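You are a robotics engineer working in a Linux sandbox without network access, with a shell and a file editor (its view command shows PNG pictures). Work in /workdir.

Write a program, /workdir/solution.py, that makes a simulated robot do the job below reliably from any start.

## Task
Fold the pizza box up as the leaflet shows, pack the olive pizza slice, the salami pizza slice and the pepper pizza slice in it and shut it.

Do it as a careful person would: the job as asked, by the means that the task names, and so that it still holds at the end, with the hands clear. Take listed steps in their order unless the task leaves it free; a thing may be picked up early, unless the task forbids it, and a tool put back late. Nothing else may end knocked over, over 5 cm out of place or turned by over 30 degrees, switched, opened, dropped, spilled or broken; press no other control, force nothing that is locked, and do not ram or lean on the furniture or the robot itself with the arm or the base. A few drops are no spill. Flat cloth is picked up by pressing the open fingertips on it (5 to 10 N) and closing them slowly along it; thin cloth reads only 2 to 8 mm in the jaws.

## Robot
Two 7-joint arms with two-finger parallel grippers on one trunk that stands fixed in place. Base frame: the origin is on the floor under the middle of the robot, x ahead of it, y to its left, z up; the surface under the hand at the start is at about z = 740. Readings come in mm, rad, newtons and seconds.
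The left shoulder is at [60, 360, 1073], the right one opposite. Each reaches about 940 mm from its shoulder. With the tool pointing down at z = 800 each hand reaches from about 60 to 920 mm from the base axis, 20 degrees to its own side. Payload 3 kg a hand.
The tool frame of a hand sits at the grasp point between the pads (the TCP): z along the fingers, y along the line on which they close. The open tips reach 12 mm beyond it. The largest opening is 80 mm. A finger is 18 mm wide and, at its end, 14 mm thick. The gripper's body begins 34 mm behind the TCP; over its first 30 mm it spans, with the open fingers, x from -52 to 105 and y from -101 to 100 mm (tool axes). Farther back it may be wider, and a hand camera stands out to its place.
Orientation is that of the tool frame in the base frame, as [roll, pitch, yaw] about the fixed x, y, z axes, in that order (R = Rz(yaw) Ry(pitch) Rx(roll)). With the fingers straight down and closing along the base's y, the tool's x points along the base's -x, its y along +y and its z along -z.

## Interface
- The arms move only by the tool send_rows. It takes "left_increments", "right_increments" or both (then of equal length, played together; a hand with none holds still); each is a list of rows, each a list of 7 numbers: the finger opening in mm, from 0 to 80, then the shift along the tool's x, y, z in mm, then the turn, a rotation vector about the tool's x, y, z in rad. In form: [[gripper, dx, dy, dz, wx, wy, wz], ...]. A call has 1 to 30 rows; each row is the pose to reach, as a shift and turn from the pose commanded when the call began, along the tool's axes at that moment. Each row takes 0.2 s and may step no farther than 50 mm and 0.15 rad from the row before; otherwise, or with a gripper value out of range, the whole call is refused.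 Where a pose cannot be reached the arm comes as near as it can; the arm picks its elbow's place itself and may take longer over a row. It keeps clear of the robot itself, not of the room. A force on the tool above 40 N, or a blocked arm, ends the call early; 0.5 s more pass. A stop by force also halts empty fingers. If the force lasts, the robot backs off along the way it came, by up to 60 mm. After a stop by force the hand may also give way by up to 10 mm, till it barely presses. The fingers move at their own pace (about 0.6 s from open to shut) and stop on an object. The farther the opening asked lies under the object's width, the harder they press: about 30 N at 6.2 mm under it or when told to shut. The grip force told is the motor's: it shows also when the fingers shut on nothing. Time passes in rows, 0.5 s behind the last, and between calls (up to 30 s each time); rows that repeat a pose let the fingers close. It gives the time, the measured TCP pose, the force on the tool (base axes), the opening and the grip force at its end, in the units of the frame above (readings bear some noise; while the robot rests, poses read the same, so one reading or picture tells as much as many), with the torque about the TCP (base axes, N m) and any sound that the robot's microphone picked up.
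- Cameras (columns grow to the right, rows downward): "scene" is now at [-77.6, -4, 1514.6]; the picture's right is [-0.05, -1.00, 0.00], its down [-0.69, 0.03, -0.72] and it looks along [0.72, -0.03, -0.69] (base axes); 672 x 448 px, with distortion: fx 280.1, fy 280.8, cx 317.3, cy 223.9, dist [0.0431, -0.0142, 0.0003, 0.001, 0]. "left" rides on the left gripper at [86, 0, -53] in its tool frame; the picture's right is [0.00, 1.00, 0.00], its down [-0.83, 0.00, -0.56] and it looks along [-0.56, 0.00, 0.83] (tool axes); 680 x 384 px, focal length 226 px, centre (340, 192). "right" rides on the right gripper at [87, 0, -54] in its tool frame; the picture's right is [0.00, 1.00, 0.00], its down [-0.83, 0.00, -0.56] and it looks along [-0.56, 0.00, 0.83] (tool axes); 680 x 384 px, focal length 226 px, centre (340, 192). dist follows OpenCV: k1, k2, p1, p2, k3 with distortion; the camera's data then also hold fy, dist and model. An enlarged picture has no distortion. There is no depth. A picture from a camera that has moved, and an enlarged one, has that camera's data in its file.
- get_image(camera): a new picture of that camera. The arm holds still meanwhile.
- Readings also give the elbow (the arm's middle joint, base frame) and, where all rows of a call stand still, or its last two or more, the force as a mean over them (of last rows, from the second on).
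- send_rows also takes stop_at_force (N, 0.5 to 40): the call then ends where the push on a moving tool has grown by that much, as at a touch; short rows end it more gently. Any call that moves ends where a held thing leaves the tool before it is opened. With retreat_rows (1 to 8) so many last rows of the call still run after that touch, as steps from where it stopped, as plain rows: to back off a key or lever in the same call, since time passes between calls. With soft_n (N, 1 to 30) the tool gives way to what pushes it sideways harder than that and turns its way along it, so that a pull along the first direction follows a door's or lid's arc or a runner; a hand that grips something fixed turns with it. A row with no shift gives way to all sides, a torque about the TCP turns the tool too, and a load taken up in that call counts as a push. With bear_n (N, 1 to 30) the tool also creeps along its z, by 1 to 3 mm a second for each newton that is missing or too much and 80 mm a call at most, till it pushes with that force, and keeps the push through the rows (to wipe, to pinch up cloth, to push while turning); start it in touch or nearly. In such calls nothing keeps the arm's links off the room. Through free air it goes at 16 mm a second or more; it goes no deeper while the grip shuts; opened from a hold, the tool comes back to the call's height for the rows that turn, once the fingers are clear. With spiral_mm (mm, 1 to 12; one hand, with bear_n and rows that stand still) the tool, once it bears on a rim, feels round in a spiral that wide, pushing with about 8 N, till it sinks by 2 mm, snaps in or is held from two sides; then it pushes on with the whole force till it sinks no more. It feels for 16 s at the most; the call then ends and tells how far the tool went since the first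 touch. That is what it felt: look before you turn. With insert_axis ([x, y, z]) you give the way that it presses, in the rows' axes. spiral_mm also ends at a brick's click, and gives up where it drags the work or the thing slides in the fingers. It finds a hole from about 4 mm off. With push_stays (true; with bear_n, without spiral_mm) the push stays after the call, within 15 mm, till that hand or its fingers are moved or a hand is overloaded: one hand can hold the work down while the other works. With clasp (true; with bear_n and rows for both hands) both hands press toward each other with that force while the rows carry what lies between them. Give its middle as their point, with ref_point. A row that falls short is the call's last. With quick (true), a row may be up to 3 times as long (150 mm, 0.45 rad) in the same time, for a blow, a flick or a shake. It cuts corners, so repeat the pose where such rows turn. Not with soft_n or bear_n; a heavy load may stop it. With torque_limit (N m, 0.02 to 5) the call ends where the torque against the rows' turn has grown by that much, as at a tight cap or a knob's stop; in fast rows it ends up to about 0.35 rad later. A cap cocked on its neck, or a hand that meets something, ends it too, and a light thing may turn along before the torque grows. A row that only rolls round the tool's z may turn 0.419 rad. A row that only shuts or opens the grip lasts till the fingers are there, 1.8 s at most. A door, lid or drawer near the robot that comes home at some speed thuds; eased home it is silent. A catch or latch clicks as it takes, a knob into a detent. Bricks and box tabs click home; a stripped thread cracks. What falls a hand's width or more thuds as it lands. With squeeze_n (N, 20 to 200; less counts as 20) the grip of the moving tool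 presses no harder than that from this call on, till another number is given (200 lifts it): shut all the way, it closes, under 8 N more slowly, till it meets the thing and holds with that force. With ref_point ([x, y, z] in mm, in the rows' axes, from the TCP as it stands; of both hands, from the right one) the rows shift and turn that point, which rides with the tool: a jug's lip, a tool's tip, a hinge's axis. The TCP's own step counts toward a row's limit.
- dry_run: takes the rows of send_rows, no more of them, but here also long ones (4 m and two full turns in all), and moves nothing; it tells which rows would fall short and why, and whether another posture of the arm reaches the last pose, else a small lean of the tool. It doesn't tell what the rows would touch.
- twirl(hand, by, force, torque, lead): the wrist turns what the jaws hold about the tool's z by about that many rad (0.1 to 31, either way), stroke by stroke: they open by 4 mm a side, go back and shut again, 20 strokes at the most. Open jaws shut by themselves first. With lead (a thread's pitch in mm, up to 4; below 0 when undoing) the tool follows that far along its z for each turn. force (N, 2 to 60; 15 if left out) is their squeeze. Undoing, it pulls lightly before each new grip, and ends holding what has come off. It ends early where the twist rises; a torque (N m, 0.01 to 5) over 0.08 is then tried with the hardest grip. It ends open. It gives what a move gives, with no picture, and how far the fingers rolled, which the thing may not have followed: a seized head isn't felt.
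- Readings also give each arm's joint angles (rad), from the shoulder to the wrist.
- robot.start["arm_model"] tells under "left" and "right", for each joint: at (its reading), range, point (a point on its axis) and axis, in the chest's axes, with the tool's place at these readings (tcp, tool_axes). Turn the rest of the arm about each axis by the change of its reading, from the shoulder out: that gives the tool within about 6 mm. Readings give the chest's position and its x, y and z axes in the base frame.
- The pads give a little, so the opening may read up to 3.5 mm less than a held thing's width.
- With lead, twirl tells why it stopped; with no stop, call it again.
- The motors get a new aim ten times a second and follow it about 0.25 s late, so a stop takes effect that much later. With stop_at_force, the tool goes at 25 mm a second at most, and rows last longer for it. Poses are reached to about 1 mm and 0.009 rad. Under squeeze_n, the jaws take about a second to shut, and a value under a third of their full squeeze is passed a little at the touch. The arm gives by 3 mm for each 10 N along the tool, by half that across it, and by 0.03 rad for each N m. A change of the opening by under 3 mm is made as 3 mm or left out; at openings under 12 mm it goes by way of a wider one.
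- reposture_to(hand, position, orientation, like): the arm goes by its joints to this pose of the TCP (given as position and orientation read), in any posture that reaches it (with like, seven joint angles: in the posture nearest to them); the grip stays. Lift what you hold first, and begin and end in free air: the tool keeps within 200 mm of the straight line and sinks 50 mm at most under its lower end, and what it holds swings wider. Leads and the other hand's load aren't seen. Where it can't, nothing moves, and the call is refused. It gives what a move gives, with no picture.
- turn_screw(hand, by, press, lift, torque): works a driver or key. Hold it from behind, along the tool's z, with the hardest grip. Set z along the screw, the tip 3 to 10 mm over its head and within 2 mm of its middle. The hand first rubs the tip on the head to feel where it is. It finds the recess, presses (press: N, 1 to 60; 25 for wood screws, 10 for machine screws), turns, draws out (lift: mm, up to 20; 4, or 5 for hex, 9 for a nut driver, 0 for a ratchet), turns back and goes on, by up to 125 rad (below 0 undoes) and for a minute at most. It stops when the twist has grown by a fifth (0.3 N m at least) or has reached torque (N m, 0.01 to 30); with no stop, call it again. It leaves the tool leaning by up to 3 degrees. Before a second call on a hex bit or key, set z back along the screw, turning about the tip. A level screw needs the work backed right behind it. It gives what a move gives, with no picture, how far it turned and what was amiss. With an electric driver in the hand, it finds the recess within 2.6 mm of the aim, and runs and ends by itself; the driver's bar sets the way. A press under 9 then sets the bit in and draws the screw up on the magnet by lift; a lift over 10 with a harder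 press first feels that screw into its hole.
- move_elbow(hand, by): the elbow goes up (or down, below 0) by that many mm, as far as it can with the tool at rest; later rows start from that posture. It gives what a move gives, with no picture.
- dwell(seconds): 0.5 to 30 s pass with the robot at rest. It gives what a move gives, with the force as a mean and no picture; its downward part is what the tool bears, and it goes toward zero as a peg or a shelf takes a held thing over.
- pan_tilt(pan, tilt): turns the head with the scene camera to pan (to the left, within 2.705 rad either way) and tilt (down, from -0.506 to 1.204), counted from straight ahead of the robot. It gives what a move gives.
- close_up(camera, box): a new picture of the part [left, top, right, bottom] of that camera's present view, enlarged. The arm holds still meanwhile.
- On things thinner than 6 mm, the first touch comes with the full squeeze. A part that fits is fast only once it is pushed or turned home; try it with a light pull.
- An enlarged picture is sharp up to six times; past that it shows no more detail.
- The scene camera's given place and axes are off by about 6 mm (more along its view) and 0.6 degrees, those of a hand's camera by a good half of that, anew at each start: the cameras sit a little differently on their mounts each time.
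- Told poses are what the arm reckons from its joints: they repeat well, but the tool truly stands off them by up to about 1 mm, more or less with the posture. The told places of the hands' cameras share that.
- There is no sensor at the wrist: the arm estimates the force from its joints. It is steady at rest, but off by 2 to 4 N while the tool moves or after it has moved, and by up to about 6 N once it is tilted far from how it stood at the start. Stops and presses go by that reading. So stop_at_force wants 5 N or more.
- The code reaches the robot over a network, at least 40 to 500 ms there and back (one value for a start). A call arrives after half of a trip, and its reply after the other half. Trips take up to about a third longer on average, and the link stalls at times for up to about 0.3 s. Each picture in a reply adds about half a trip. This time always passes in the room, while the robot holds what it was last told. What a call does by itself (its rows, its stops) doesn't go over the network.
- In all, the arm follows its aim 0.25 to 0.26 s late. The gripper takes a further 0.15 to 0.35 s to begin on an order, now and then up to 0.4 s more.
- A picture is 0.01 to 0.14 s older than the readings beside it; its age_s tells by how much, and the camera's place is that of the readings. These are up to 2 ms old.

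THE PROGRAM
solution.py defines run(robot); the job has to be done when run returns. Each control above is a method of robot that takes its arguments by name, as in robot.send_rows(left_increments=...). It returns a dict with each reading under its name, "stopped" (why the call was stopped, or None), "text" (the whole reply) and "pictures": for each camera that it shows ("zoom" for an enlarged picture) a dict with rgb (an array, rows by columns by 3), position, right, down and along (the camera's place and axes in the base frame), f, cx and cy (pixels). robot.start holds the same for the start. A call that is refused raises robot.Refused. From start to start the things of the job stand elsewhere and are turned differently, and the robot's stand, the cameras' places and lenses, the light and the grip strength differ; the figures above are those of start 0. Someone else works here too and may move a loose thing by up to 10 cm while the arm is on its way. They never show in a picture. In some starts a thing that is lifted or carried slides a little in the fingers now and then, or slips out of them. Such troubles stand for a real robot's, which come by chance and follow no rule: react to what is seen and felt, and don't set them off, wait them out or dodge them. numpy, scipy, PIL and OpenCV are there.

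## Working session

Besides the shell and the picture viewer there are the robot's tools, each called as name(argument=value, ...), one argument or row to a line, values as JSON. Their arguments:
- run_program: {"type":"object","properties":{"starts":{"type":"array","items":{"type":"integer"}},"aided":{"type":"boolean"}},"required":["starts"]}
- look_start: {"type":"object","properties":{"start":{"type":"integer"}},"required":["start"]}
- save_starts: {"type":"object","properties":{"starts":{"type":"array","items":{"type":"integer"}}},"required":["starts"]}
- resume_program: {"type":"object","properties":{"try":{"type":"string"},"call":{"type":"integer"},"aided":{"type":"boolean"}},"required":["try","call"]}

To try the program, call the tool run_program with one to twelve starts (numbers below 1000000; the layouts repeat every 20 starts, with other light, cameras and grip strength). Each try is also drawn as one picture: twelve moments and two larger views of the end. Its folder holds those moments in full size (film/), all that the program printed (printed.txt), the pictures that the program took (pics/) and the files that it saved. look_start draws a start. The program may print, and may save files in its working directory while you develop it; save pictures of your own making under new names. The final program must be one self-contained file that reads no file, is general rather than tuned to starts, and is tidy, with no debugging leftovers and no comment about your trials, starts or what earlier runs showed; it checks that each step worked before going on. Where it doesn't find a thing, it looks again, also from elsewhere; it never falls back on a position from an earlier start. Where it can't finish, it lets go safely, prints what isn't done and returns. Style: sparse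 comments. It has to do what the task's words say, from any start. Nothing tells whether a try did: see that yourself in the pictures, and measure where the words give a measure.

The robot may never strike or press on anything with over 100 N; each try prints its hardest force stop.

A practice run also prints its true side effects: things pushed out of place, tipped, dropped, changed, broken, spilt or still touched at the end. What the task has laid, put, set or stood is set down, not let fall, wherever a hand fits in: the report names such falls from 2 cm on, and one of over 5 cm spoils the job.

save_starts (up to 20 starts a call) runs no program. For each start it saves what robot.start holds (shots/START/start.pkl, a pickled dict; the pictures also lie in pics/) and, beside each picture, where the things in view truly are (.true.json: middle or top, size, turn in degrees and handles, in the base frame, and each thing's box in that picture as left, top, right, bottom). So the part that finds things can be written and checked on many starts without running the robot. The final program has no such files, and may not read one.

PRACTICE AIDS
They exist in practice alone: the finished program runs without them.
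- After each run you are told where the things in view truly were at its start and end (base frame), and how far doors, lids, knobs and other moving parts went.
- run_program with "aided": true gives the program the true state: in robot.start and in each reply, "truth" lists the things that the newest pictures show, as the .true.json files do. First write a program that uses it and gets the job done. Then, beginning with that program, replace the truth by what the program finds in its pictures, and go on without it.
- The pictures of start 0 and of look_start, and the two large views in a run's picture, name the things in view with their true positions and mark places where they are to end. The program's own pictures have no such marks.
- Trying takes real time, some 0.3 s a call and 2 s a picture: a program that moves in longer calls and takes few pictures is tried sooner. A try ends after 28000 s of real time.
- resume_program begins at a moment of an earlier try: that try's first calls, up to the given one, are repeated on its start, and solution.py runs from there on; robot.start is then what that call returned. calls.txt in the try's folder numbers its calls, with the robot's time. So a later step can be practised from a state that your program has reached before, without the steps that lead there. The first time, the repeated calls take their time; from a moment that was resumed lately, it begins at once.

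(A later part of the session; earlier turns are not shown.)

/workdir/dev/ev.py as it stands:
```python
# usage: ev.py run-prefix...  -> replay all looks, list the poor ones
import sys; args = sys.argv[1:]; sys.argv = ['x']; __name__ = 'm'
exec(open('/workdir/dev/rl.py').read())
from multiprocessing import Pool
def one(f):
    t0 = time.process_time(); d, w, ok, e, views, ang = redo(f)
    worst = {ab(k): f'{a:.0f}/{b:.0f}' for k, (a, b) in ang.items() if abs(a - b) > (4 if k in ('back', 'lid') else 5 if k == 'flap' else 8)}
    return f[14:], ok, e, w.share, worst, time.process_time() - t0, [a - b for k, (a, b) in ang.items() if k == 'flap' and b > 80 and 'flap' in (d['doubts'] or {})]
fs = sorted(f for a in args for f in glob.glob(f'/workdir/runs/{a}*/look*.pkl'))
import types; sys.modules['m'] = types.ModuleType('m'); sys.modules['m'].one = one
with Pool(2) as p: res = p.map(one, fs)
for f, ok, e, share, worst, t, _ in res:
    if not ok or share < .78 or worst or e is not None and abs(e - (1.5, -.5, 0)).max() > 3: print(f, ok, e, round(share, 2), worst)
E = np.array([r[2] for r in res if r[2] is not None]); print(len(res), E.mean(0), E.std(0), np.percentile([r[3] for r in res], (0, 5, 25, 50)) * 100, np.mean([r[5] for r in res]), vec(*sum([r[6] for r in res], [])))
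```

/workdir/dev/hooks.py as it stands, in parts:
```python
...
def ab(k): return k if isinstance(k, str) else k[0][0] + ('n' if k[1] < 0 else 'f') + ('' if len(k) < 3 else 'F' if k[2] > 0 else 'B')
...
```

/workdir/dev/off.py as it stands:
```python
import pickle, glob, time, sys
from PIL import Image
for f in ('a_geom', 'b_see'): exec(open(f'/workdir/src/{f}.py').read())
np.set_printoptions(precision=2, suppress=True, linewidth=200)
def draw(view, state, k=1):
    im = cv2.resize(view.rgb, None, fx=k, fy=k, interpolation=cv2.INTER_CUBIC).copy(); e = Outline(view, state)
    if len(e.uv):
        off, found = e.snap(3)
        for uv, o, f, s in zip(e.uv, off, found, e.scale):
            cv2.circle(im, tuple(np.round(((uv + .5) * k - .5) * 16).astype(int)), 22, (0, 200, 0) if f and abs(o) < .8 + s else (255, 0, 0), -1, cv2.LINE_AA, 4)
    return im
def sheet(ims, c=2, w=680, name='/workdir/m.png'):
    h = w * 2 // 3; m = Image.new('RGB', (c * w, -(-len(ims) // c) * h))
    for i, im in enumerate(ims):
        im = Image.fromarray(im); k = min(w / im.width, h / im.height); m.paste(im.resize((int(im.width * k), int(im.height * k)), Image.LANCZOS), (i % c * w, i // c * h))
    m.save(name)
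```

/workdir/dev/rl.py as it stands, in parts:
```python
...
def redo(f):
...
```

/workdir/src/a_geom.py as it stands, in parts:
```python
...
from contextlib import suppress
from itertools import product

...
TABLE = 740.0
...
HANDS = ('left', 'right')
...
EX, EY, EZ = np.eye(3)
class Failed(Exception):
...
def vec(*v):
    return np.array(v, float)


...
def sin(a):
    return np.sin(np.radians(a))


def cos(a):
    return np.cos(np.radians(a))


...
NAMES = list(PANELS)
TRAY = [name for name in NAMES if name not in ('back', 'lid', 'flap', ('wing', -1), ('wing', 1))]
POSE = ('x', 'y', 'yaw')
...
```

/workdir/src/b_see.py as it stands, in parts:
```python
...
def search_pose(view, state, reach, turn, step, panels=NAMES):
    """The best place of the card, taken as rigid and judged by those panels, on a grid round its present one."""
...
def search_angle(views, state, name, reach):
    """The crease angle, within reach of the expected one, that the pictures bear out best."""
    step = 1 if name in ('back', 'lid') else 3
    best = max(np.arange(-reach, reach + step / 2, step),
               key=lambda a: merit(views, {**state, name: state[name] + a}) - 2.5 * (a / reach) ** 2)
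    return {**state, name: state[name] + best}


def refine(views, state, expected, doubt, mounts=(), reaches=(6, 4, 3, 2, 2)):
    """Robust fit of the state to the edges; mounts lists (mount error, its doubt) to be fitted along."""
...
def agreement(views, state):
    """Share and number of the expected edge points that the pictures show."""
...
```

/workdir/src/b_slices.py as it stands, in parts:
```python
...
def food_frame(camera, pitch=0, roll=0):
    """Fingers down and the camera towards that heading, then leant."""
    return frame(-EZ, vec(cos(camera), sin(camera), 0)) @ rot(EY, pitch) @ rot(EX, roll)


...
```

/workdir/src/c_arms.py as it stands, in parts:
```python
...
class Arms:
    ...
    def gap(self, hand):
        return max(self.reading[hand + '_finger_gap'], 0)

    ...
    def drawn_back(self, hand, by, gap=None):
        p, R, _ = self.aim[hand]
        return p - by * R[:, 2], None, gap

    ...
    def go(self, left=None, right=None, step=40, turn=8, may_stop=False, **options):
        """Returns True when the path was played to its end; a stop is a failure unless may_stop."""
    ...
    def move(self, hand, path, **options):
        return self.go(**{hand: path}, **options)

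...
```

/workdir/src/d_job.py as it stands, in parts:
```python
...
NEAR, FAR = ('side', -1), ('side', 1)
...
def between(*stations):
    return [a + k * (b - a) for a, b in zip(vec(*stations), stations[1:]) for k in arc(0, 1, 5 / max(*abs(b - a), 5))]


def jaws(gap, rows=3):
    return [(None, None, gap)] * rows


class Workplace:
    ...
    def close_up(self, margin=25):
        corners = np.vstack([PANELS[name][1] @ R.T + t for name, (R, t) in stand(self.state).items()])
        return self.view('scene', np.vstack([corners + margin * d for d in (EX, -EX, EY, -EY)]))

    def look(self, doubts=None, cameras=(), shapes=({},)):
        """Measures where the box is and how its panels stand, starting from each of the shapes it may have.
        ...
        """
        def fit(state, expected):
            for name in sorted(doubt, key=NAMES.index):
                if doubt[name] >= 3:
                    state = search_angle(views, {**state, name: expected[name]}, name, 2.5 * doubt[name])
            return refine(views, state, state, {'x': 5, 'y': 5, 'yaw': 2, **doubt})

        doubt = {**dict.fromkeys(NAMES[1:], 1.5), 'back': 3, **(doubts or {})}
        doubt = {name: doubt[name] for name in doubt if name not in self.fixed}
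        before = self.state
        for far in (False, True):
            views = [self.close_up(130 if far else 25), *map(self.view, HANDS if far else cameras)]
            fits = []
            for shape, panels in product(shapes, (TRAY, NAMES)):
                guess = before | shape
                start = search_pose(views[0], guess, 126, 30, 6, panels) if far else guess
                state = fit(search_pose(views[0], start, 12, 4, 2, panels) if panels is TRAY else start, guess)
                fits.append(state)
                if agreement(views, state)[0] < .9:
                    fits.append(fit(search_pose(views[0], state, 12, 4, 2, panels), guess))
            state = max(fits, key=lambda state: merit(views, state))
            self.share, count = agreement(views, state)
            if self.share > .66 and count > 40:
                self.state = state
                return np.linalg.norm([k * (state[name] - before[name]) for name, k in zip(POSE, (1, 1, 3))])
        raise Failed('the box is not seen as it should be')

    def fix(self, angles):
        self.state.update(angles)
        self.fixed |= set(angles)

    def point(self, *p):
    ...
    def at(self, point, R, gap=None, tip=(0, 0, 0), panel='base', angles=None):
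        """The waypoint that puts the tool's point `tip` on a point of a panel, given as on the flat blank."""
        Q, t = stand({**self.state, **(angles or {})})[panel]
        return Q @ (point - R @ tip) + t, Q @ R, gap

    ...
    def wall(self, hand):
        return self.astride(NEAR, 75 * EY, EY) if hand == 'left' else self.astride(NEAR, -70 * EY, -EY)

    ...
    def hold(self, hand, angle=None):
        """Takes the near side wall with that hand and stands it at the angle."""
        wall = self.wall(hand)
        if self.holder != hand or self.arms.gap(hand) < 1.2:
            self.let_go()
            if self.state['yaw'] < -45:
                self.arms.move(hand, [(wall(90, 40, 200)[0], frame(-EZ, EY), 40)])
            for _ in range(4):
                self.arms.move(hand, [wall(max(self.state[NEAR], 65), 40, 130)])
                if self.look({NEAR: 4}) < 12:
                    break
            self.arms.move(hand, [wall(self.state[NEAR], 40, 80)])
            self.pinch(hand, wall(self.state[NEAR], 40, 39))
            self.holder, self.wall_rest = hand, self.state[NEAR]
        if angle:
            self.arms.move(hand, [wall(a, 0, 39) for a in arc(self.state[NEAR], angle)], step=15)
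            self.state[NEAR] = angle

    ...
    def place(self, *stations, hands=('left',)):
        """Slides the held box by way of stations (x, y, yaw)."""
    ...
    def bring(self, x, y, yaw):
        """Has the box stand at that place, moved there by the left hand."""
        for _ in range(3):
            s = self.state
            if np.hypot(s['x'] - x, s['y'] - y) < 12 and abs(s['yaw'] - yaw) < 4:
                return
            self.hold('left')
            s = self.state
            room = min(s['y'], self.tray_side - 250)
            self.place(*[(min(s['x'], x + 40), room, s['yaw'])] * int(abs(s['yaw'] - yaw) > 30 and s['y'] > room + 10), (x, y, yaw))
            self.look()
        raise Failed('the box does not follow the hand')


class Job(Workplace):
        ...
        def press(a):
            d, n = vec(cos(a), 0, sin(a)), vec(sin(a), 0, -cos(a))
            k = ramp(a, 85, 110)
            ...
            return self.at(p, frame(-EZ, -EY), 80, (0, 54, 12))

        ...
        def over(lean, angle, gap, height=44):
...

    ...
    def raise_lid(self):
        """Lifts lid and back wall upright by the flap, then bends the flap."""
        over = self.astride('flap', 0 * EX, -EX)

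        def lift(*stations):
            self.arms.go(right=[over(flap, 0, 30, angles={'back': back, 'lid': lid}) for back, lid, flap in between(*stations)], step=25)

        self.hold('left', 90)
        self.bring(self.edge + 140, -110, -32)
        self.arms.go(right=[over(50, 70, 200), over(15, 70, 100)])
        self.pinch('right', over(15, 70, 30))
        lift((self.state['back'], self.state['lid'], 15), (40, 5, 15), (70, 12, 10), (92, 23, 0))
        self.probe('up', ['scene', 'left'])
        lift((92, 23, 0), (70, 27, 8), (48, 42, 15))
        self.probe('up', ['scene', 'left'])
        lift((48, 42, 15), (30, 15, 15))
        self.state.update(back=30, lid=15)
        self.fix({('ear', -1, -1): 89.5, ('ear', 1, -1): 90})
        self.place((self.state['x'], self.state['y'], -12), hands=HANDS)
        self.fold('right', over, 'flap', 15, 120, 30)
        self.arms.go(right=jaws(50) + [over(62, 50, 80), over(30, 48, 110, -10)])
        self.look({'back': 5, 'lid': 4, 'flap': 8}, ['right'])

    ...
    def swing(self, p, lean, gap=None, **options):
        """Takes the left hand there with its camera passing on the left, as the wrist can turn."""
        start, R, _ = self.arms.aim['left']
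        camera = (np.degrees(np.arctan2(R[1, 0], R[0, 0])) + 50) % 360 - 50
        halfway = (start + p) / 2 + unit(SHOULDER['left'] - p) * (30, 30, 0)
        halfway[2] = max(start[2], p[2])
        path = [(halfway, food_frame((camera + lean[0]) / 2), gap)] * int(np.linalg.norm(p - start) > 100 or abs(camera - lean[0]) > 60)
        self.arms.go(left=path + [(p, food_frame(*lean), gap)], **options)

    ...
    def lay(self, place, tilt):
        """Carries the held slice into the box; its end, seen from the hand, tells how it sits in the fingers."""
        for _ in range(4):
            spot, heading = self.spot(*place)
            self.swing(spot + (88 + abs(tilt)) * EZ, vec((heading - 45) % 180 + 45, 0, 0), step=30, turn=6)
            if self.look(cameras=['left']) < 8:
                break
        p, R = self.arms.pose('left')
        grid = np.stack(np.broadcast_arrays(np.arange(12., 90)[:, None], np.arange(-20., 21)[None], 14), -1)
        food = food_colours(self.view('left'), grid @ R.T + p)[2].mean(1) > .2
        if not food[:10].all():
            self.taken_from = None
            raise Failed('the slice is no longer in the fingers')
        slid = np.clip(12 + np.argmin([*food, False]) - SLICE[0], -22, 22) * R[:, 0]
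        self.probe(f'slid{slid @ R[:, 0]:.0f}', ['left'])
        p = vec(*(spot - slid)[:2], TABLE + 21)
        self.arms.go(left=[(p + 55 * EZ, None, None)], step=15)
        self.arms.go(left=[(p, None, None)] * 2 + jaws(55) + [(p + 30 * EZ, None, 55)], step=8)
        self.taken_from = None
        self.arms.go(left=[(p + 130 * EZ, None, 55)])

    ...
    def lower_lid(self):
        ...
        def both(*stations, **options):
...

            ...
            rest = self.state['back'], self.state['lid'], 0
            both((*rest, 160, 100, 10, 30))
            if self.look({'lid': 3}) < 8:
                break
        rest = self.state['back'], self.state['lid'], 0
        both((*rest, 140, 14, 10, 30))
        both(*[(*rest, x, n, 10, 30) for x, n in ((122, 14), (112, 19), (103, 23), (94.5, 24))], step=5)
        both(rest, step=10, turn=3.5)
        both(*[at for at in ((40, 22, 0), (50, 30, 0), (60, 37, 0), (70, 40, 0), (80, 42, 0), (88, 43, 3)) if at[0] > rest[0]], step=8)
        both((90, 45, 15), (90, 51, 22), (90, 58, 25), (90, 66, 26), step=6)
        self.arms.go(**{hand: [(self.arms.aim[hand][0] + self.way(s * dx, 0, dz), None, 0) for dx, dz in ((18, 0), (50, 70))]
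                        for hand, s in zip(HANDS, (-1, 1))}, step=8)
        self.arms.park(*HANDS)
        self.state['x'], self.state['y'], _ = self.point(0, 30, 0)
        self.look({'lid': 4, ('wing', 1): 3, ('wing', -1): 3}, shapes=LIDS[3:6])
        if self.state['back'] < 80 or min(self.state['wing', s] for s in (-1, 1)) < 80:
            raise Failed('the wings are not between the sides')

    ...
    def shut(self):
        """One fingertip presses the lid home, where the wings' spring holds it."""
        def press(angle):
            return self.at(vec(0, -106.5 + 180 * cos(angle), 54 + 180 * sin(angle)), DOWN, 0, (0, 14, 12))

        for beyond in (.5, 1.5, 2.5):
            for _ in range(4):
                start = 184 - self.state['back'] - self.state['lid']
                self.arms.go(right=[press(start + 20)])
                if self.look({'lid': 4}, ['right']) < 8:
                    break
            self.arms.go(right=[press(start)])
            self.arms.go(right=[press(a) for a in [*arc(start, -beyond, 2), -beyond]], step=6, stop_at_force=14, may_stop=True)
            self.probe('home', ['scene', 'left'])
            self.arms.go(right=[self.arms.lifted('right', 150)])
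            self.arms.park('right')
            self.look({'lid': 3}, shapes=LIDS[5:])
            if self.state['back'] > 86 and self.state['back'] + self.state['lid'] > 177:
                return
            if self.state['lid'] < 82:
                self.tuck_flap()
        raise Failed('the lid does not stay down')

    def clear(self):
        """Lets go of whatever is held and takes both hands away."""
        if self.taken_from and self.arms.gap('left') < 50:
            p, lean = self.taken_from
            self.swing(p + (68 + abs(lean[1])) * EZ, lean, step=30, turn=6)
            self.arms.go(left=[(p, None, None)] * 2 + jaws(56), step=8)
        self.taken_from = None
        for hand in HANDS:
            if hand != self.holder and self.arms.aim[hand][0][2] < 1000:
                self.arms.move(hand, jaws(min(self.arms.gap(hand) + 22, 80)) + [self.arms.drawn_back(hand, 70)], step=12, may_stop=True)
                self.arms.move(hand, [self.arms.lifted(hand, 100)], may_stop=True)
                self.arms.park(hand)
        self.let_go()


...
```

run_program(
  starts=[312,333,354,376,399,407],
  aided=true,
)

```text
start 312: the program ran to its end; ended at 565 s after 268 calls; force stops 0; side effects: none; picture: runs/072_start312/film.png
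truly, at the start (base frame, mm): pizza box middle [678.0, -198.0, 741.0], turned 171.0 degrees; olive pizza slice middle [778.0, 232.0, 753.0], turned 103.0 degrees; pizza box inside top [678.0, -200.0, 743.0], turned 171.0 degrees; salami pizza slice middle [697.0, 209.0, 753.0], turned 106.0 degrees; pepper pizza slice middle [616.0, 185.0, 753.0], turned 109.0 degrees; pizza box right back ear middle [532.0, -309.0, 741.0], turned to 0.0 degrees (shut 90.0, open 0.0); pizza box back wall middle [658.0, -329.0, 741.0], turned to -0.0 degrees (shut 90.0, open 0.0); pizza box right side middle [552.0, -179.0, 741.0], turned to 0.0 degrees (shut 90.0, open 0.0); pizza tray middle [697.0, 209.0, 745.0], turned 106.0 degrees; pizza box right lid wing middle [521.0, -440.0, 741.0], turned to 0.0 degrees (shut 90.0, open 0.0); pizza box lid middle [638.0, -454.0, 741.0], turned to 0.0 degrees (shut 90.0, open 0.0); pizza box left back ear middle [783.0, -348.0, 741.0], turned to 0.0 degrees (shut 90.0, open 0.0); pizza box left side middle [804.0, -218.0, 741.0], turned to 0.0 degrees (shut 90.0, open 0.0); pizza box right front ear middle [573.0, -48.0, 741.0], turned to -0.0 degrees (shut 90.0, open 0.0); pizza box front wall middle [699.0, -68.0, 741.0], turned to -0.0 degrees (shut 90.0, open 0.0); pizza box left lid wing middle [753.0, -476.0, 741.0], turned to 0.0 degrees (shut 90.0, open 0.0)
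truly, at the end (base frame, mm): pizza box middle [691.0, -46.0, 741.0], turned 91.0 degrees; olive pizza slice middle [632.0, -46.0, 752.0], turned 90.0 degrees; salami pizza slice middle [723.0, -87.0, 752.0], turned -180.0 degrees; pepper pizza slice middle [722.0, -7.0, 752.0], turned -180.0 degrees; pizza tray middle [697.0, 209.0, 745.0], turned 106.0 degrees; pizza box right back ear middle [587.0, 26.0, 767.0], turned to 90.0 degrees (shut 90.0, open 0.0); tea towel middle [382.0, 700.0, 853.0], its own corners [[496.0, 867.0, 851.0], [491.0, 865.0, 853.0], [492.0, 858.0, 854.0], [492.0, 854.0, 856.0]], 26% lying open
truly, parts that move: pizza box right back ear turns from 90 (shut) to 0 (open) degrees: 0 at the start, 0 to 150.9 on the way, 90 at the end; pizza box back wall turns from 90 (shut) to 0 (open) degrees: -0 at the start, -3.8 to 90.4 on the way, 90.4 at the end; pizza box right side turns from 90 (shut) to 0 (open) degrees: 0 at the start, 0 to 89.7 on the way, 89.2 at the end; pizza box right lid wing turns from 90 (shut) to 0 (open) degrees: 0 at the start, 0 to 94.9 on the way, 87.8 at the end; pizza box lid turns from 90 (shut) to 0 (open) degrees: 0 at the start, -2 to 89.9 on the way, 89.9 at the end; pizza box left back ear turns from 90 (shut) to 0 (open) degrees: 0 at the start, -32.8 to 150.3 on the way, 90 at the end; pizza box left side turns from 90 (shut) to 0 (open) degrees: 0 at the start, 0 to 150 on the way, 89.2 at the end; pizza box right front ear turns from 90 (shut) to 0 (open) degrees: -0 at the start, -0.5 to 146.1 on the way, 89.6 at the end
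== shut t=565 n=268

start 333: the program ran to its end; ended at 572 s after 259 calls; force stops 0; side effects: none; picture: runs/072_start333/film.png
truly, at the start (base frame, mm): pizza box middle [705.0, -113.0, 741.0], turned 173.0 degrees; olive pizza slice middle [647.0, 225.0, 753.0], turned -98.0 degrees; pizza box inside top [705.0, -115.0, 743.0], turned 173.0 degrees; salami pizza slice middle [731.0, 218.0, 753.0], turned -95.0 degrees; pepper pizza slice middle [814.0, 210.0, 753.0], turned -92.0 degrees; pizza box right back ear middle [564.0, -230.0, 741.0], turned to 0.0 degrees (shut 90.0, open 0.0); pizza box right lid wing middle [558.0, -361.0, 741.0], turned to 0.0 degrees (shut 90.0, open 0.0); pizza box right side middle [579.0, -99.0, 741.0], turned to 0.0 degrees (shut 90.0, open 0.0); pizza box back wall middle [690.0, -245.0, 741.0], turned to -0.0 degrees (shut 90.0, open 0.0); pizza tray middle [731.0, 218.0, 745.0], turned -95.0 degrees; pizza box lid middle [675.0, -371.0, 741.0], turned to 0.0 degrees (shut 90.0, open 0.0); pizza box right front ear middle [594.0, 33.0, 741.0], turned to -0.0 degrees (shut 90.0, open 0.0); pizza box inner wall middle [727.0, 75.0, 741.0], turned to 0.0 degrees (shut 90.0, open 0.0); pizza box left back ear middle [816.0, -259.0, 741.0], turned to 0.0 degrees (shut 90.0, open 0.0); pizza box lid flap middle [661.0, -493.0, 741.0], turned to 0.0 degrees (shut 90.0, open 0.0); pizza box wall top middle [724.0, 47.0, 741.0], turned to -0.0 degrees (shut 90.0, open 0.0)
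truly, at the end (base frame, mm): pizza box middle [693.0, -44.0, 741.0], turned 89.0 degrees; olive pizza slice middle [635.0, -46.0, 752.0], turned -90.0 degrees; salami pizza slice middle [727.0, -84.0, 752.0], turned 0.0 degrees; pepper pizza slice middle [727.0, -6.0, 752.0], turned 0.0 degrees; pizza tray middle [731.0, 218.0, 745.0], turned -95.0 degrees; pizza box right back ear middle [590.0, 30.0, 767.0], turned to 90.0 degrees (shut 90.0, open 0.0)
truly, parts that move: pizza box right back ear turns from 90 (shut) to 0 (open) degrees: 0 at the start, 0 to 151.1 on the way, 90 at the end; pizza box right lid wing turns from 90 (shut) to 0 (open) degrees: 0 at the start, 0 to 94.3 on the way, 87.8 at the end; pizza box right side turns from 90 (shut) to 0 (open) degrees: 0 at the start, 0 to 90 on the way, 89.2 at the end; pizza box back wall turns from 90 (shut) to 0 (open) degrees: -0 at the start, -3.9 to 90.4 on the way, 90.4 at the end; pizza box lid turns from 90 (shut) to 0 (open) degrees: 0 at the start, -2.1 to 89.7 on the way, 89.7 at the end; pizza box right front ear turns from 90 (shut) to 0 (open) degrees: -0 at the start, -0.3 to 146.2 on the way, 89.6 at the end; pizza box inner wall turns from 90 (shut) to 0 (open) degrees: 0 at the start, 0 to 103.2 on the way, 89.8 at the end; pizza box left back ear turns from 90 (shut) to 0 (open) degrees: 0 at the start, -32.4 to 151.1 on the way, 90 at the end
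== shut t=572 n=259

start 354: the program ran to its end; ended at 611 s after 263 calls; force stops 0; side effects: none; picture: runs/072_start354/film.png
truly, at the start (base frame, mm): pizza box middle [655.0, -6.0, 741.0], turned 171.0 degrees; olive pizza slice middle [616.0, 348.0, 753.0], turned -99.0 degrees; pizza box inside top [655.0, -8.0, 743.0], turned 171.0 degrees; salami pizza slice middle [700.0, 339.0, 753.0], turned -96.0 degrees; pepper pizza slice middle [783.0, 331.0, 753.0], turned -93.0 degrees; pizza box right back ear middle [510.0, -118.0, 741.0], turned to 0.0 degrees (shut 90.0, open 0.0); pizza box right side middle [529.0, 13.0, 741.0], turned to 0.0 degrees (shut 90.0, open 0.0); pizza box back wall middle [635.0, -137.0, 741.0], turned to -0.0 degrees (shut 90.0, open 0.0); pizza box right lid wing middle [500.0, -249.0, 741.0], turned to 0.0 degrees (shut 90.0, open 0.0); pizza tray middle [700.0, 339.0, 745.0], turned -96.0 degrees; pizza box right front ear middle [549.0, 144.0, 741.0], turned to -0.0 degrees (shut 90.0, open 0.0); pizza box lid middle [616.0, -263.0, 741.0], turned to 0.0 degrees (shut 90.0, open 0.0); pizza box front wall middle [675.0, 125.0, 741.0], turned to -0.0 degrees (shut 90.0, open 0.0); pizza box left back ear middle [761.0, -155.0, 741.0], turned to 0.0 degrees (shut 90.0, open 0.0); pizza box wall top middle [679.0, 153.0, 741.0], turned to -0.0 degrees (shut 90.0, open 0.0); pizza box left side middle [781.0, -25.0, 741.0], turned to 0.0 degrees (shut 90.0, open 0.0)
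truly, at the end (base frame, mm): pizza box middle [686.0, -41.0, 741.0], turned 90.0 degrees; olive pizza slice middle [627.0, -43.0, 752.0], turned -90.0 degrees; pizza box inside top [684.0, -41.0, 743.0], turned 90.0 degrees; salami pizza slice middle [719.0, -81.0, 752.0], turned 0.0 degrees; pepper pizza slice middle [717.0, 0.0, 752.0], turned 0.0 degrees; pizza tray middle [700.0, 339.0, 745.0], turned -96.0 degrees; pizza box right back ear middle [583.0, 32.0, 767.0], turned to 90.0 degrees (shut 90.0, open 0.0); pizza box left back ear middle [583.0, -115.0, 767.0], turned to 90.0 degrees (shut 90.0, open 0.0); pizza box right lid wing middle [685.0, 56.0, 772.0], turned to 87.8 degrees (shut 90.0, open 0.0); pizza box right side middle [686.0, 61.0, 767.0], turned to 89.2 degrees (shut 90.0, open 0.0)
truly, parts that move: pizza box right back ear turns from 90 (shut) to 0 (open) degrees: 0 at the start, 0 to 149.1 on the way, 90 at the end; pizza box right side turns from 90 (shut) to 0 (open) degrees: 0 at the start, 0 to 90.1 on the way, 89.2 at the end; pizza box back wall turns from 90 (shut) to 0 (open) degrees: -0 at the start, -4 to 90.2 on the way, 90.2 at the end; pizza box right lid wing turns from 90 (shut) to 0 (open) degrees: 0 at the start, 0 to 94.2 on the way, 87.8 at the end; pizza box right front ear turns from 90 (shut) to 0 (open) degrees: -0 at the start, -0.1 to 145.9 on the way, 89.6 at the end; pizza box lid turns from 90 (shut) to 0 (open) degrees: 0 at the start, -2.1 to 89.8 on the way, 89.8 at the end; pizza box front wall turns from 90 (shut) to 0 (open) degrees: -0 at the start, -1.7 to 90.8 on the way, 89.4 at the end; pizza box left back ear turns from 90 (shut) to 0 (open) degrees: 0 at the start, -33.3 to 151 on the way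, 90 at the end
== shut t=611 n=263

start 376: the program ran to its end; ended at 530 s after 257 calls; force stops 0; side effects: none; picture: runs/072_start376/film.png
truly, at the start (base frame, mm): pizza box middle [724.0, -25.0, 741.0], turned -178.0 degrees; olive pizza slice middle [699.0, 365.0, 753.0], turned -129.0 degrees; pizza box inside top [724.0, -26.0, 743.0], turned -178.0 degrees; salami pizza slice middle [768.0, 316.0, 753.0], turned -126.0 degrees; pepper pizza slice middle [836.0, 267.0, 753.0], turned -123.0 degrees; pizza box right back ear middle [603.0, -162.0, 741.0], turned to 0.0 degrees (shut 90.0, open 0.0); pizza box right lid wing middle [618.0, -292.0, 741.0], turned to 0.0 degrees (shut 90.0, open 0.0); pizza box right side middle [597.0, -30.0, 741.0], turned to 0.0 degrees (shut 90.0, open 0.0); pizza box back wall middle [730.0, -157.0, 741.0], turned to -0.0 degrees (shut 90.0, open 0.0); pizza box lid middle [735.0, -284.0, 741.0], turned to 0.0 degrees (shut 90.0, open 0.0); pizza box right front ear middle [592.0, 102.0, 741.0], turned to -0.0 degrees (shut 90.0, open 0.0); pizza box lid flap middle [740.0, -406.0, 741.0], turned to 0.0 degrees (shut 90.0, open 0.0); pizza box left back ear middle [856.0, -151.0, 741.0], turned to 0.0 degrees (shut 90.0, open 0.0); pizza box front wall middle [719.0, 107.0, 741.0], turned to -0.0 degrees (shut 90.0, open 0.0); pizza box left lid wing middle [852.0, -283.0, 741.0], turned to 0.0 degrees (shut 90.0, open 0.0); pizza box inner wall middle [717.0, 165.0, 741.0], turned to 0.0 degrees (shut 90.0, open 0.0)
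truly, at the end (base frame, mm): pizza box middle [708.0, -44.0, 741.0], turned 90.0 degrees; olive pizza slice middle [649.0, -46.0, 752.0], turned -90.0 degrees; salami pizza slice middle [741.0, -86.0, 752.0], turned 0.0 degrees; pepper pizza slice middle [741.0, -5.0, 752.0], turned 0.0 degrees; pizza tray middle [768.0, 316.0, 745.0], turned -126.0 degrees; pizza box right back ear middle [605.0, 29.0, 767.0], turned to 90.0 degrees (shut 90.0, open 0.0)
truly, parts that move: pizza box right back ear turns from 90 (shut) to 0 (open) degrees: 0 at the start, 0 to 151.1 on the way, 90 at the end; pizza box right lid wing turns from 90 (shut) to 0 (open) degrees: 0 at the start, 0 to 94.8 on the way, 87.8 at the end; pizza box right side turns from 90 (shut) to 0 (open) degrees: 0 at the start, 0 to 89.9 on the way, 89.2 at the end; pizza box back wall turns from 90 (shut) to 0 (open) degrees: -0 at the start, -3.9 to 90.5 on the way, 90.5 at the end; pizza box lid turns from 90 (shut) to 0 (open) degrees: 0 at the start, -2.3 to 89.8 on the way, 89.8 at the end; pizza box right front ear turns from 90 (shut) to 0 (open) degrees: -0 at the start, -0.3 to 145.5 on the way, 89.6 at the end; pizza box lid flap turns from 90 (shut) to 0 (open) degrees: 0 at the start, 0 to 172 on the way, 98.8 at the end; pizza box left back ear turns from 90 (shut) to 0 (open) degrees: 0 at the start, -31.5 to 151.1 on the way, 90 at the end
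== shut t=530 n=257

start 399: the program ran to its end; ended at 637 s after 261 calls; force stops 0; side effects: none; picture: runs/072_start399/film.png
truly, at the start (base frame, mm): pizza box middle [646.0, -117.0, 741.0], turned 171.0 degrees; olive pizza slice middle [773.0, 328.0, 753.0], turned 120.0 degrees; pizza box inside top [646.0, -118.0, 743.0], turned 171.0 degrees; salami pizza slice middle [703.0, 282.0, 753.0], turned 123.0 degrees; pepper pizza slice middle [633.0, 235.0, 753.0], turned 126.0 degrees; pizza box left side middle [771.0, -137.0, 741.0], turned to 0.0 degrees (shut 90.0, open 0.0); pizza box back wall middle [624.0, -247.0, 741.0], turned to -0.0 degrees (shut 90.0, open 0.0); pizza box left back ear middle [750.0, -267.0, 741.0], turned to 0.0 degrees (shut 90.0, open 0.0); pizza box front wall middle [667.0, 14.0, 741.0], turned to -0.0 degrees (shut 90.0, open 0.0); pizza box left front ear middle [793.0, -7.0, 741.0], turned to -0.0 degrees (shut 90.0, open 0.0); pizza box right side middle [520.0, -96.0, 741.0], turned to -0.0 degrees (shut 90.0, open 0.0); pizza box wall top middle [672.0, 42.0, 741.0], turned to -0.0 degrees (shut 90.0, open 0.0); pizza box inner wall middle [677.0, 70.0, 741.0], turned to 0.0 degrees (shut 90.0, open 0.0); pizza box right back ear middle [499.0, -226.0, 741.0], turned to 0.0 degrees (shut 90.0, open 0.0); pizza tray middle [703.0, 282.0, 745.0], turned 123.0 degrees; pizza box right front ear middle [542.0, 35.0, 741.0], turned to -0.0 degrees (shut 90.0, open 0.0)
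truly, at the end (base frame, mm): pizza box middle [688.0, -47.0, 741.0], turned 90.0 degrees; olive pizza slice middle [628.0, -47.0, 752.0], turned 90.0 degrees; pizza box inside top [686.0, -47.0, 743.0], turned 90.0 degrees; salami pizza slice middle [717.0, -88.0, 752.0], turned -180.0 degrees; pepper pizza slice middle [718.0, -8.0, 752.0], turned -180.0 degrees; pizza tray middle [703.0, 282.0, 745.0], turned 123.0 degrees; pizza box left back ear middle [585.0, -120.0, 767.0], turned to 90.0 degrees (shut 90.0, open 0.0); pizza box right back ear middle [584.0, 26.0, 767.0], turned to 90.0 degrees (shut 90.0, open 0.0); pizza box left lid wing middle [687.0, -144.0, 772.0], turned to 87.8 degrees (shut 90.0, open 0.0)
truly, parts that move: pizza box left side turns from 90 (shut) to 0 (open) degrees: 0 at the start, 0 to 150.7 on the way, 89.2 at the end; pizza box back wall turns from 90 (shut) to 0 (open) degrees: -0 at the start, -3.9 to 90.5 on the way, 90.5 at the end; pizza box left back ear turns from 90 (shut) to 0 (open) degrees: 0 at the start, -35.7 to 151 on the way, 90 at the end; pizza box front wall turns from 90 (shut) to 0 (open) degrees: -0 at the start, -0.1 to 90.7 on the way, 89.4 at the end; pizza box left front ear turns from 90 (shut) to 0 (open) degrees: -0 at the start, -35.3 to 146.3 on the way, 89.6 at the end; pizza box right side turns from 90 (shut) to 0 (open) degrees: -0 at the start, -0 to 90.1 on the way, 89.2 at the end; pizza box wall top turns from 90 (shut) to 0 (open) degrees: -0 at the start, -0 to 96.7 on the way, 89.4 at the end; pizza box inner wall turns from 90 (shut) to 0 (open) degrees: 0 at the start, 0 to 102.1 on the way, 89.8 at the end
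L32 shut d=(-2.3,-1.4,0.0) tilt=0 ok=0.87 moved=4 back=95/90 wn=92/87
== shut t=637 n=261

start 407: the program ran to its end; ended at 539 s after 265 calls; force stops 0; side effects: none; picture: runs/072_start407/film.png
truly, at the start (base frame, mm): pizza box middle [659.0, -110.0, 741.0], turned -162.0 degrees; olive pizza slice middle [881.0, 267.0, 753.0], turned 119.0 degrees; pizza box inside top [659.0, -112.0, 743.0], turned -162.0 degrees; salami pizza slice middle [810.0, 222.0, 753.0], turned 122.0 degrees; pepper pizza slice middle [739.0, 177.0, 753.0], turned 125.0 degrees; pizza box back wall middle [700.0, -236.0, 741.0], turned to -0.0 degrees (shut 90.0, open 0.0); pizza box right back ear middle [580.0, -275.0, 741.0], turned to 0.0 degrees (shut 90.0, open 0.0); pizza box right side middle [538.0, -150.0, 741.0], turned to 0.0 degrees (shut 90.0, open 0.0); pizza box left back ear middle [821.0, -195.0, 741.0], turned to 0.0 degrees (shut 90.0, open 0.0); pizza box left side middle [779.0, -70.0, 741.0], turned to 0.0 degrees (shut 90.0, open 0.0); pizza box lid middle [741.0, -356.0, 741.0], turned to 0.0 degrees (shut 90.0, open 0.0); pizza box front wall middle [617.0, 15.0, 741.0], turned to -0.0 degrees (shut 90.0, open 0.0); pizza box right lid wing middle [630.0, -396.0, 741.0], turned to 0.0 degrees (shut 90.0, open 0.0); pizza box left lid wing middle [853.0, -322.0, 741.0], turned to 0.0 degrees (shut 90.0, open 0.0); pizza box wall top middle [608.0, 43.0, 741.0], turned to -0.0 degrees (shut 90.0, open 0.0); pizza box right front ear middle [496.0, -25.0, 741.0], turned to -0.0 degrees (shut 90.0, open 0.0)
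truly, at the end (base frame, mm): pizza box middle [694.0, -46.0, 741.0], turned 90.0 degrees; olive pizza slice middle [638.0, -44.0, 752.0], turned 90.0 degrees; pizza box inside top [692.0, -46.0, 743.0], turned 90.0 degrees; salami pizza slice middle [728.0, -87.0, 752.0], turned -180.0 degrees; pepper pizza slice middle [727.0, -7.0, 752.0], turned -180.0 degrees; pizza box left back ear middle [591.0, -120.0, 767.0], turned to 90.0 degrees (shut 90.0, open 0.0); pizza box right back ear middle [590.0, 27.0, 767.0], turned to 90.0 degrees (shut 90.0, open 0.0); tea towel middle [382.0, 700.0, 853.0], its own corners [[496.0, 867.0, 851.0], [491.0, 865.0, 853.0], [492.0, 858.0, 854.0], [492.0, 854.0, 856.0]], 26% lying open
truly, parts that move: pizza box back wall turns from 90 (shut) to 0 (open) degrees: -0 at the start, -3.9 to 90.4 on the way, 90.4 at the end; pizza box right back ear turns from 90 (shut) to 0 (open) degrees: 0 at the start, 0 to 151.1 on the way, 90 at the end; pizza box right side turns from 90 (shut) to 0 (open) degrees: 0 at the start, 0 to 89.7 on the way, 89.2 at the end; pizza box left back ear turns from 90 (shut) to 0 (open) degrees: 0 at the start, -32.5 to 151.4 on the way, 90 at the end; pizza box left side turns from 90 (shut) to 0 (open) degrees: 0 at the start, 0 to 149.9 on the way, 89.2 at the end; pizza box lid turns from 90 (shut) to 0 (open) degrees: 0 at the start, -2.1 to 89.8 on the way, 89.8 at the end; pizza box front wall turns from 90 (shut) to 0 (open) degrees: -0 at the start, -0.5 to 91 on the way, 89.4 at the end; pizza box right lid wing turns from 90 (shut) to 0 (open) degrees: 0 at the start, 0 to 94.7 on the way, 87.8 at the end
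L33 shut d=(2.8,-1.3,0.4) tilt=0 ok=0.88 moved=1 lid=69/64 wn=96/87
== shut t=539 n=265
```

```bash
cd /workdir && rm -rf bak/src072; cp -r src bak/src072; python3 dev/build.py final && wc -l solution.py && awk 'length>130' solution.py | wc -l; python3 -m pyflakes solution.py 2>&1 | head; grep -n "probe\|truth\|pickle\|open(" solution.py; for s in 312 333 354 376 399 407; do grep -o "top=[0-9]*/[0-9]*" runs/072_start$s/log.txt | tail -1; grep -h "fold_flap (" runs/072_start$s/log.txt | grep -o "flap=[0-9/]*"; done | tr '\n' ' '
```

```text
1303 solution.py
5
python3.13: No module named pyflakes
top=88/89 flap=101/100 top=88/89 flap=103/101 top=88/89 flap=104/100 top=88/89 flap=101/100 top=88/89 flap=99/99 top=88/90 flap=101/100 
```

View /workdir/runs/072_start407/film.png

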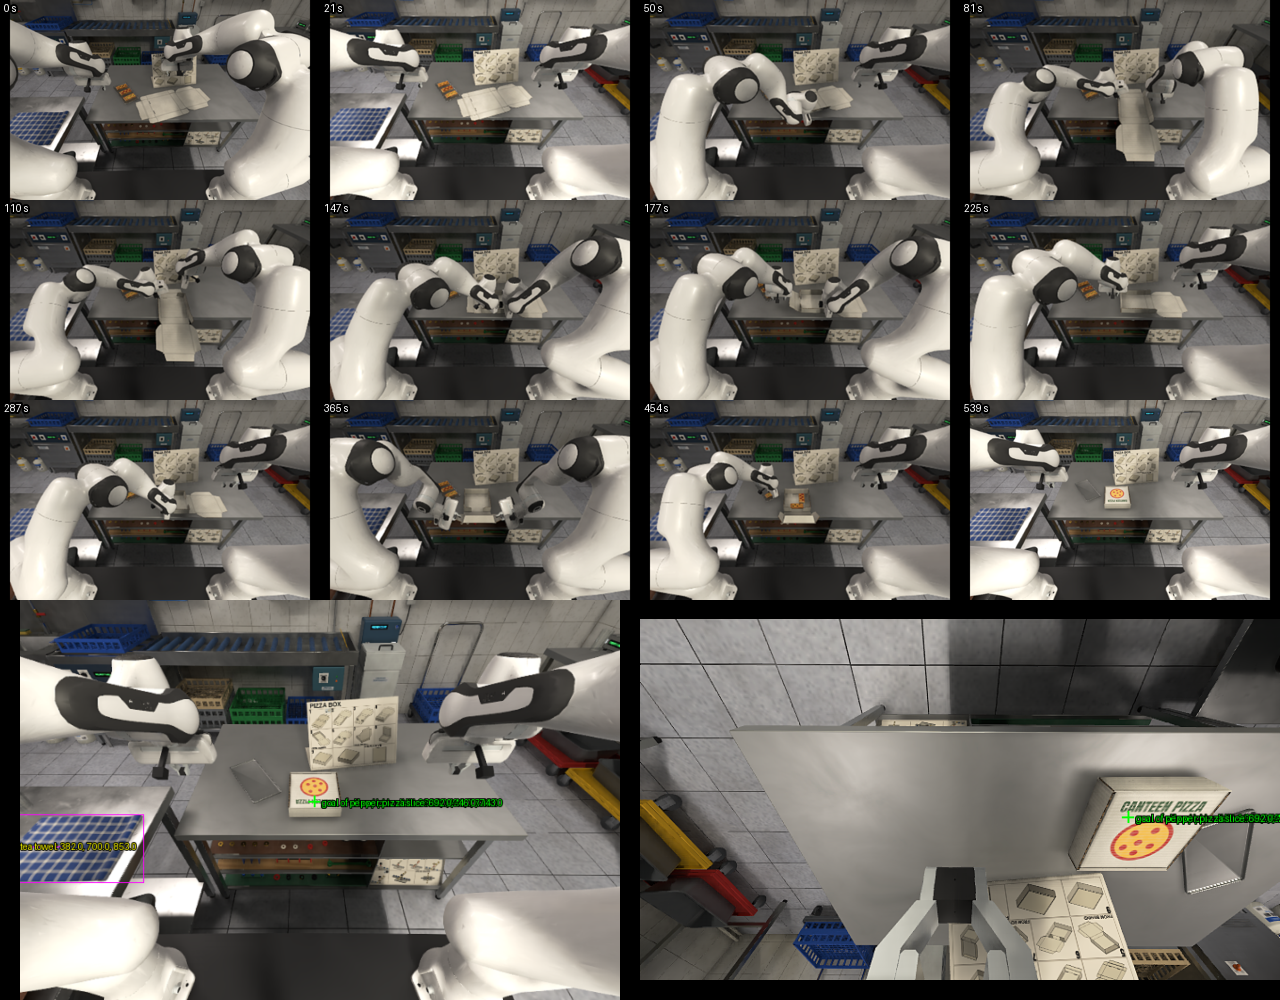

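```bash
cd /workdir && python3 - <<'E'
s=open('src/d_job.py').read()
def rep(a,b):
    global s
    assert s.count(a)==1,(s.count(a),a); s=s.replace(a,b)
rep('''    def fix(self, angles):
''','''    def approach(self, move, doubts=None, cameras=()):
        """Makes a move that aims at the box, and again if the box has shifted meanwhile."""
        for _ in range(4):
            move()
            if self.look(doubts, cameras) < 10:
                return
        raise Failed('the box does not stay in place')

    def fix(self, angles):
''')
rep('''            for _ in range(4):
                self.arms.move(hand, [wall(max(self.state[NEAR], 65), 40, 130)])
                if self.look({NEAR: 4}) < 12:
                    break
''','''            self.approach(lambda: self.arms.move(hand, [wall(max(self.state[NEAR], 65), 40, 130)]), {NEAR: 4})
''')
rep('''        for _ in range(4):
            self.arms.go(**{hand: [over(50, 70, 150), over(20, 70, 100)] for hand, over in overs.items()})
            if self.look() < 10:
                break
''','''        self.approach(lambda: self.arms.go(**{h: [over(50, 70, 150), over(20, 70, 100)] for h, over in overs.items()}))
''')
rep('''        for _ in range(4):
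            spot, heading = self.spot(*place)
            self.swing(spot + (88 + abs(tilt)) * EZ, vec((heading - 45) % 180 + 45, 0, 0), step=30, turn=6)
            if self.look(cameras=['left']) < 8:
                break
''','''        def carry():
            spot, heading = self.spot(*place)
            self.swing(spot + (88 + abs(tilt)) * EZ, vec((heading - 45) % 180 + 45, 0, 0), step=30, turn=6)

        self.approach(carry, cameras=['left'])
''')
rep("vec(*(spot - slid)[:2], TABLE + 21)","vec(*(self.spot(*place)[0] - slid)[:2], TABLE + 21)")
rep('''        for _ in range(4):
            rest = self.state['back'], self.state['lid'], 0
            both((*rest, 160, 100, 10, 30))
            if self.look({'lid': 3}) < 8:
                break
''','''        self.approach(lambda: both((self.state['back'], self.state['lid'], 0, 160, 100, 10, 30)), {'lid': 3})
''')
rep('''        for beyond in (.5, 1.5, 2.5):
            for _ in range(4):
                start = 184 - self.state['back'] - self.state['lid']
                self.arms.go(right=[press(start + 20)])
                if self.look({'lid': 4}, ['right']) < 8:
                    break
            self.arms.go(right=[press(start)])
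''','''        for beyond in (.5, 1.5, 2.5):
            start = 186 - self.state['back'] - self.state['lid']
            self.approach(lambda: self.arms.go(right=[press(start + 20)]), {'lid': 4}, ['right'])
            self.arms.go(right=[press(start)])
''')
rep('''        """Lifts lid and back wall upright by the flap, then bends the flap."""''','''        """Lifts back wall and lid by the flap and bends all three creases, so that they give when the lid is shut."""''')
rep('''            self.arms.go(right=[over(flap, 0, 30, angles={'back': back, 'lid': lid}) for back, lid, flap in between(*stations)], step=25)
''','''            self.arms.go(right=[over(flap, 0, 30, angles={'back': back, 'lid': lid})
                                for back, lid, flap in between(*stations)], step=25)
''')
rep('''        both(*[at for at in ((40, 22, 0), (50, 30, 0), (60, 37, 0), (70, 40, 0), (80, 42, 0), (88, 43, 3)) if at[0] > rest[0]], step=8)
''','''        rising = (40, 22, 0), (50, 30, 0), (60, 37, 0), (70, 40, 0), (80, 42, 0), (88, 43, 3)
        both(*[at for at in rising if at[0] > rest[0]] or rising[-1:], step=8)
''')
rep('''            self.place(*[(min(s['x'], x + 40), room, s['yaw'])] * int(abs(s['yaw'] - yaw) > 30 and s['y'] > room + 10), (x, y, yaw))
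''','''            cramped = abs(s['yaw'] - yaw) > 30 and s['y'] > room + 10
            self.place(*[(min(s['x'], x + 40), room, s['yaw'])] * int(cramped), (x, y, yaw))
''')
rep('''        path = [(halfway, food_frame((camera + lean[0]) / 2), gap)] * int(np.linalg.norm(p - start) > 100 or abs(camera - lean[0]) > 60)
''','''        long = np.linalg.norm(p - start) > 100 or abs(camera - lean[0]) > 60
        path = [(halfway, food_frame((camera + lean[0]) / 2), gap)] * int(long)
''')
rep('''                self.arms.move(hand, jaws(min(self.arms.gap(hand) + 22, 80)) + [self.arms.drawn_back(hand, 70)], step=12, may_stop=True)
''','''                opened = jaws(min(self.arms.gap(hand) + 22, 80))
                self.arms.move(hand, opened + [self.arms.drawn_back(hand, 70)], step=12, may_stop=True)
''')
open('src/d_job.py','w').write(s)
E
cat > /tmp/t.py <<'E'
import sys; sys.argv=['x']; __name__='m'
exec(open('/workdir/dev/rl.py').read())
import types, re as _re
from multiprocessing import Pool
_load=pickle.load
def one(a):
    f,seed=a; rng=np.random.default_rng(seed); r=rng.uniform(15,100); th=rng.uniform(0,360); dy=rng.uniform(-15,15)
    def load(fh):
        d=_load(fh); b=d['before']=dict(d['after']); b['x']+=r*cos(th); b['y']+=r*sin(th); b['yaw']+=dy; d['kw']={}
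        d['views']=d['views'][:1]; return d
    pickle.load=load
    try: d,w,ok,e,views,ang=redo(f)
    finally: pickle.load=_load
    return f[14:],ok,vec(*[w.state[k]-d['after'][k] for k in POSE]),w.share,r
sys.modules['m']=types.ModuleType('m'); sys.modules['m'].one=one
jobs=[]
for run in sorted(glob.glob('/workdir/runs/072*'))[:4]:
    for l in open(run+'/log.txt'):
        m=_re.search(r'\] L(\d+) (drag_to_edge|fold_near_side|hold|fold_wings|pack|lay|lower_lid|shut) ',l)
        if m: jobs.append((f'{run}/look{int(m[1]):03d}.pkl',len(jobs)))
with Pool(2) as p: res=p.map(one,jobs)
bad=[r for r in res if not r[1] or abs(r[2]).max()>4]
print(len(res),len(bad))
for r in bad: print(r[0],r[1],r[2],round(r[3],2),round(r[4]))
E
time python3 /tmp/t.py
```

```text
80 4
072_start312/look034.pkl True [47.3 -0.2 -0. ] 0.85 51
072_start333/look034.pkl True [-4.  0. -0.] 0.91 77
072_start354/look022.pkl True [-17.6  -0.3   0.3] 0.7 46
072_start376/look025.pkl True [-37.5  -0.5   0.2] 0.73 37
real	3m9.118s
user	5m49.765s
sys	0m3.912s
```

```bash
cd /workdir && python3 - <<'E'
s=open('src/d_job.py').read()
a=s.index("        def fit(state, expected):"); b=s.index("    def approach(self")
s=s[:a]+'''        def fit(state, expected):
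            for name in sorted(doubt, key=NAMES.index):
                if doubt[name] >= 3:
                    state = search_angle(views, {**state, name: expected[name]}, name, 2.5 * doubt[name])
            return refine(views, state, state, {'x': 5, 'y': 5, 'yaw': 2, **doubt})

        def rivals(guess, wide):
            starts = [guess]
            for panels in (TRAY, NAMES):
                rough = [guess, search_pose(views[0], guess, 126, 30, 6, panels)] if wide else [guess]
                for start in (search_pose(views[0], state, 12, 4, 2, panels) for state in rough):
                    if all(distance(start, other) > 3.5 for other in starts):
                        starts.append(start)
            return [fit(start, guess) for start in starts]

        doubt = {**dict.fromkeys(NAMES[1:], 1.5), 'back': 3, **(doubts or {})}
        doubt = {name: doubt[name] for name in doubt if name not in self.fixed}
        before = self.state
        for again in (False, True):
            views = [self.close_up(130 if again else 25), *map(self.view, HANDS if again else cameras)]
            fits = [state for shape in shapes for state in rivals(before | shape, again or not self.holder)]
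            best = max(fits, key=partial(merit, views))
            best = max(best, fit(search_pose(views[0], best, 12, 4, 2), best), key=partial(merit, views))
            self.share, count = agreement(views, best)
            if self.share > (.64 if again else .72) and count > 40:
                self.state = best
                return distance(best, before)
        raise Failed('the box is not seen as it should be')

'''+s[b:]
s=s.replace('''def jaws(gap''','''def distance(a, b):
    return np.linalg.norm([k * (a[name] - b[name]) for name, k in zip(POSE, (1, 1, 3))])


def jaws(gap''')
open('src/d_job.py','w').write(s)
s=open('src/a_geom.py').read()
s=s.replace("from itertools","from functools import partial\nfrom itertools")
open('src/a_geom.py','w').write(s)
E
time python3 /tmp/t.py; time python3 dev/ev.py 072_start3 068_start15 | grep -v "flap': '10./94"
```

```text
80 0
068_start15/look014.pkl True [ 0.  -1.1  0.3] 0.89 {'top': '47/55', 'inner': '34/23'}
068_start15/look015.pkl True [ 1.9 -0.5 -0.2] 0.89 {'enF': '80/90'}
068_start15/look049.pkl True [ 1.9 -1.2 -0.1] 0.76 {}
068_start15/look050.pkl True [ 1.  -0.4  0.2] 0.77 {}
068_start15/look051.pkl True [ 1.4 -0.7 -0.2] 0.75 {}
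072_start312/look007.pkl True [-1.9  0.4  0.1] 0.93 {}
072_start312/look008.pkl True [-1.6  0.6  0.1] 0.91 {}
072_start312/look010.pkl True [-1.9 -0.2 -0.2] 0.91 {}
072_start312/look015.pkl True [ 1.2 -2.   0.1] 0.93 {'inner': '109/99'}
072_start312/look034.pkl True [1.1 0.2 0.4] 0.86 {'wn': '95/87'}
072_start333/look015.pkl True [ 2.1 -2.4 -0. ] 0.94 {'inner': '109/98'}
072_start333/look026.pkl True [ 2.2 -0.9  0.1] 0.76 {}
072_start333/look034.pkl True [ 1.4 -1.2  0.5] 0.86 {'wn': '95/87'}
072_start354/look005.pkl True [-1.6  0.8  0.1] 0.88 {}
072_start354/look013.pkl True [ 1.9 -1.5 -0. ] 0.92 {'inner': '110/98'}
072_start354/look024.pkl True [1.6 0.6 0.5] 0.72 {}
072_start354/look033.pkl True [-1.9  0.9  0.4] 0.87 {}
072_start376/look013.pkl True [ 2.  -2.6 -0.2] 0.92 {'inner': '117/100'}
072_start376/look020.pkl True [ 0.6 -1.6  0.3] 0.76 {}
072_start376/look024.pkl True [ 1.3 -1.2  0.2] 0.71 {}
072_start376/look033.pkl True [ 0.7 -1.2  0.1] 0.76 {}
072_start399/look005.pkl True [-1.7 -0.4 -0.2] 0.9 {}
072_start399/look013.pkl True [ 1.6 -2.1  0.4] 0.95 {'inner': '108/99'}
072_start399/look024.pkl True [ 1.2 -1.5  0.1] 0.76 {}
220 [ 0.8 -0.7  0.1] [1.  0.9 0.3] [71.4 78.1 83.3 89.6] 2.8972088136500007 [3.  1.2 2.1 1.7 3.3 0.5]
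real	2m38.482s
user	5m7.203s
sys	0m3.351s

real	5m40.535s
user	10m31.876s
sys	0m6.528s
```

```bash
cd /workdir && python3 - <<'E'
import sys; sys.argv=['x']; __name__='m'
exec(open('/workdir/dev/rl.py').read())
ims=[]
for f in ('072_start376/look024','072_start354/look024'):
    d,w,ok,e,views,ang=redo(f'/workdir/runs/{f}.pkl'); ims.append(draw(views[0],w.state,2)); print({ab(k):round(float(v),1) for k,v in w.state.items() if k in ('back','lid','flap') or k[0]=='wing'}, {ab(k):v[1] for k,v in ang.items() if k in ('back','lid','flap') or k[0]=='wing'})
sheet(ims,2,700)
E
```

```text
{'back': 24.6, 'lid': 14.1, 'flap': 101.4, 'wn': 50.5, 'wf': 50.6} {'back': 25.0, 'lid': 13.5}
{'back': 27.3, 'lid': 12.8, 'flap': 104.0, 'wn': 51.7, 'wf': 50.7} {'back': 27.7, 'lid': 12.2}
```

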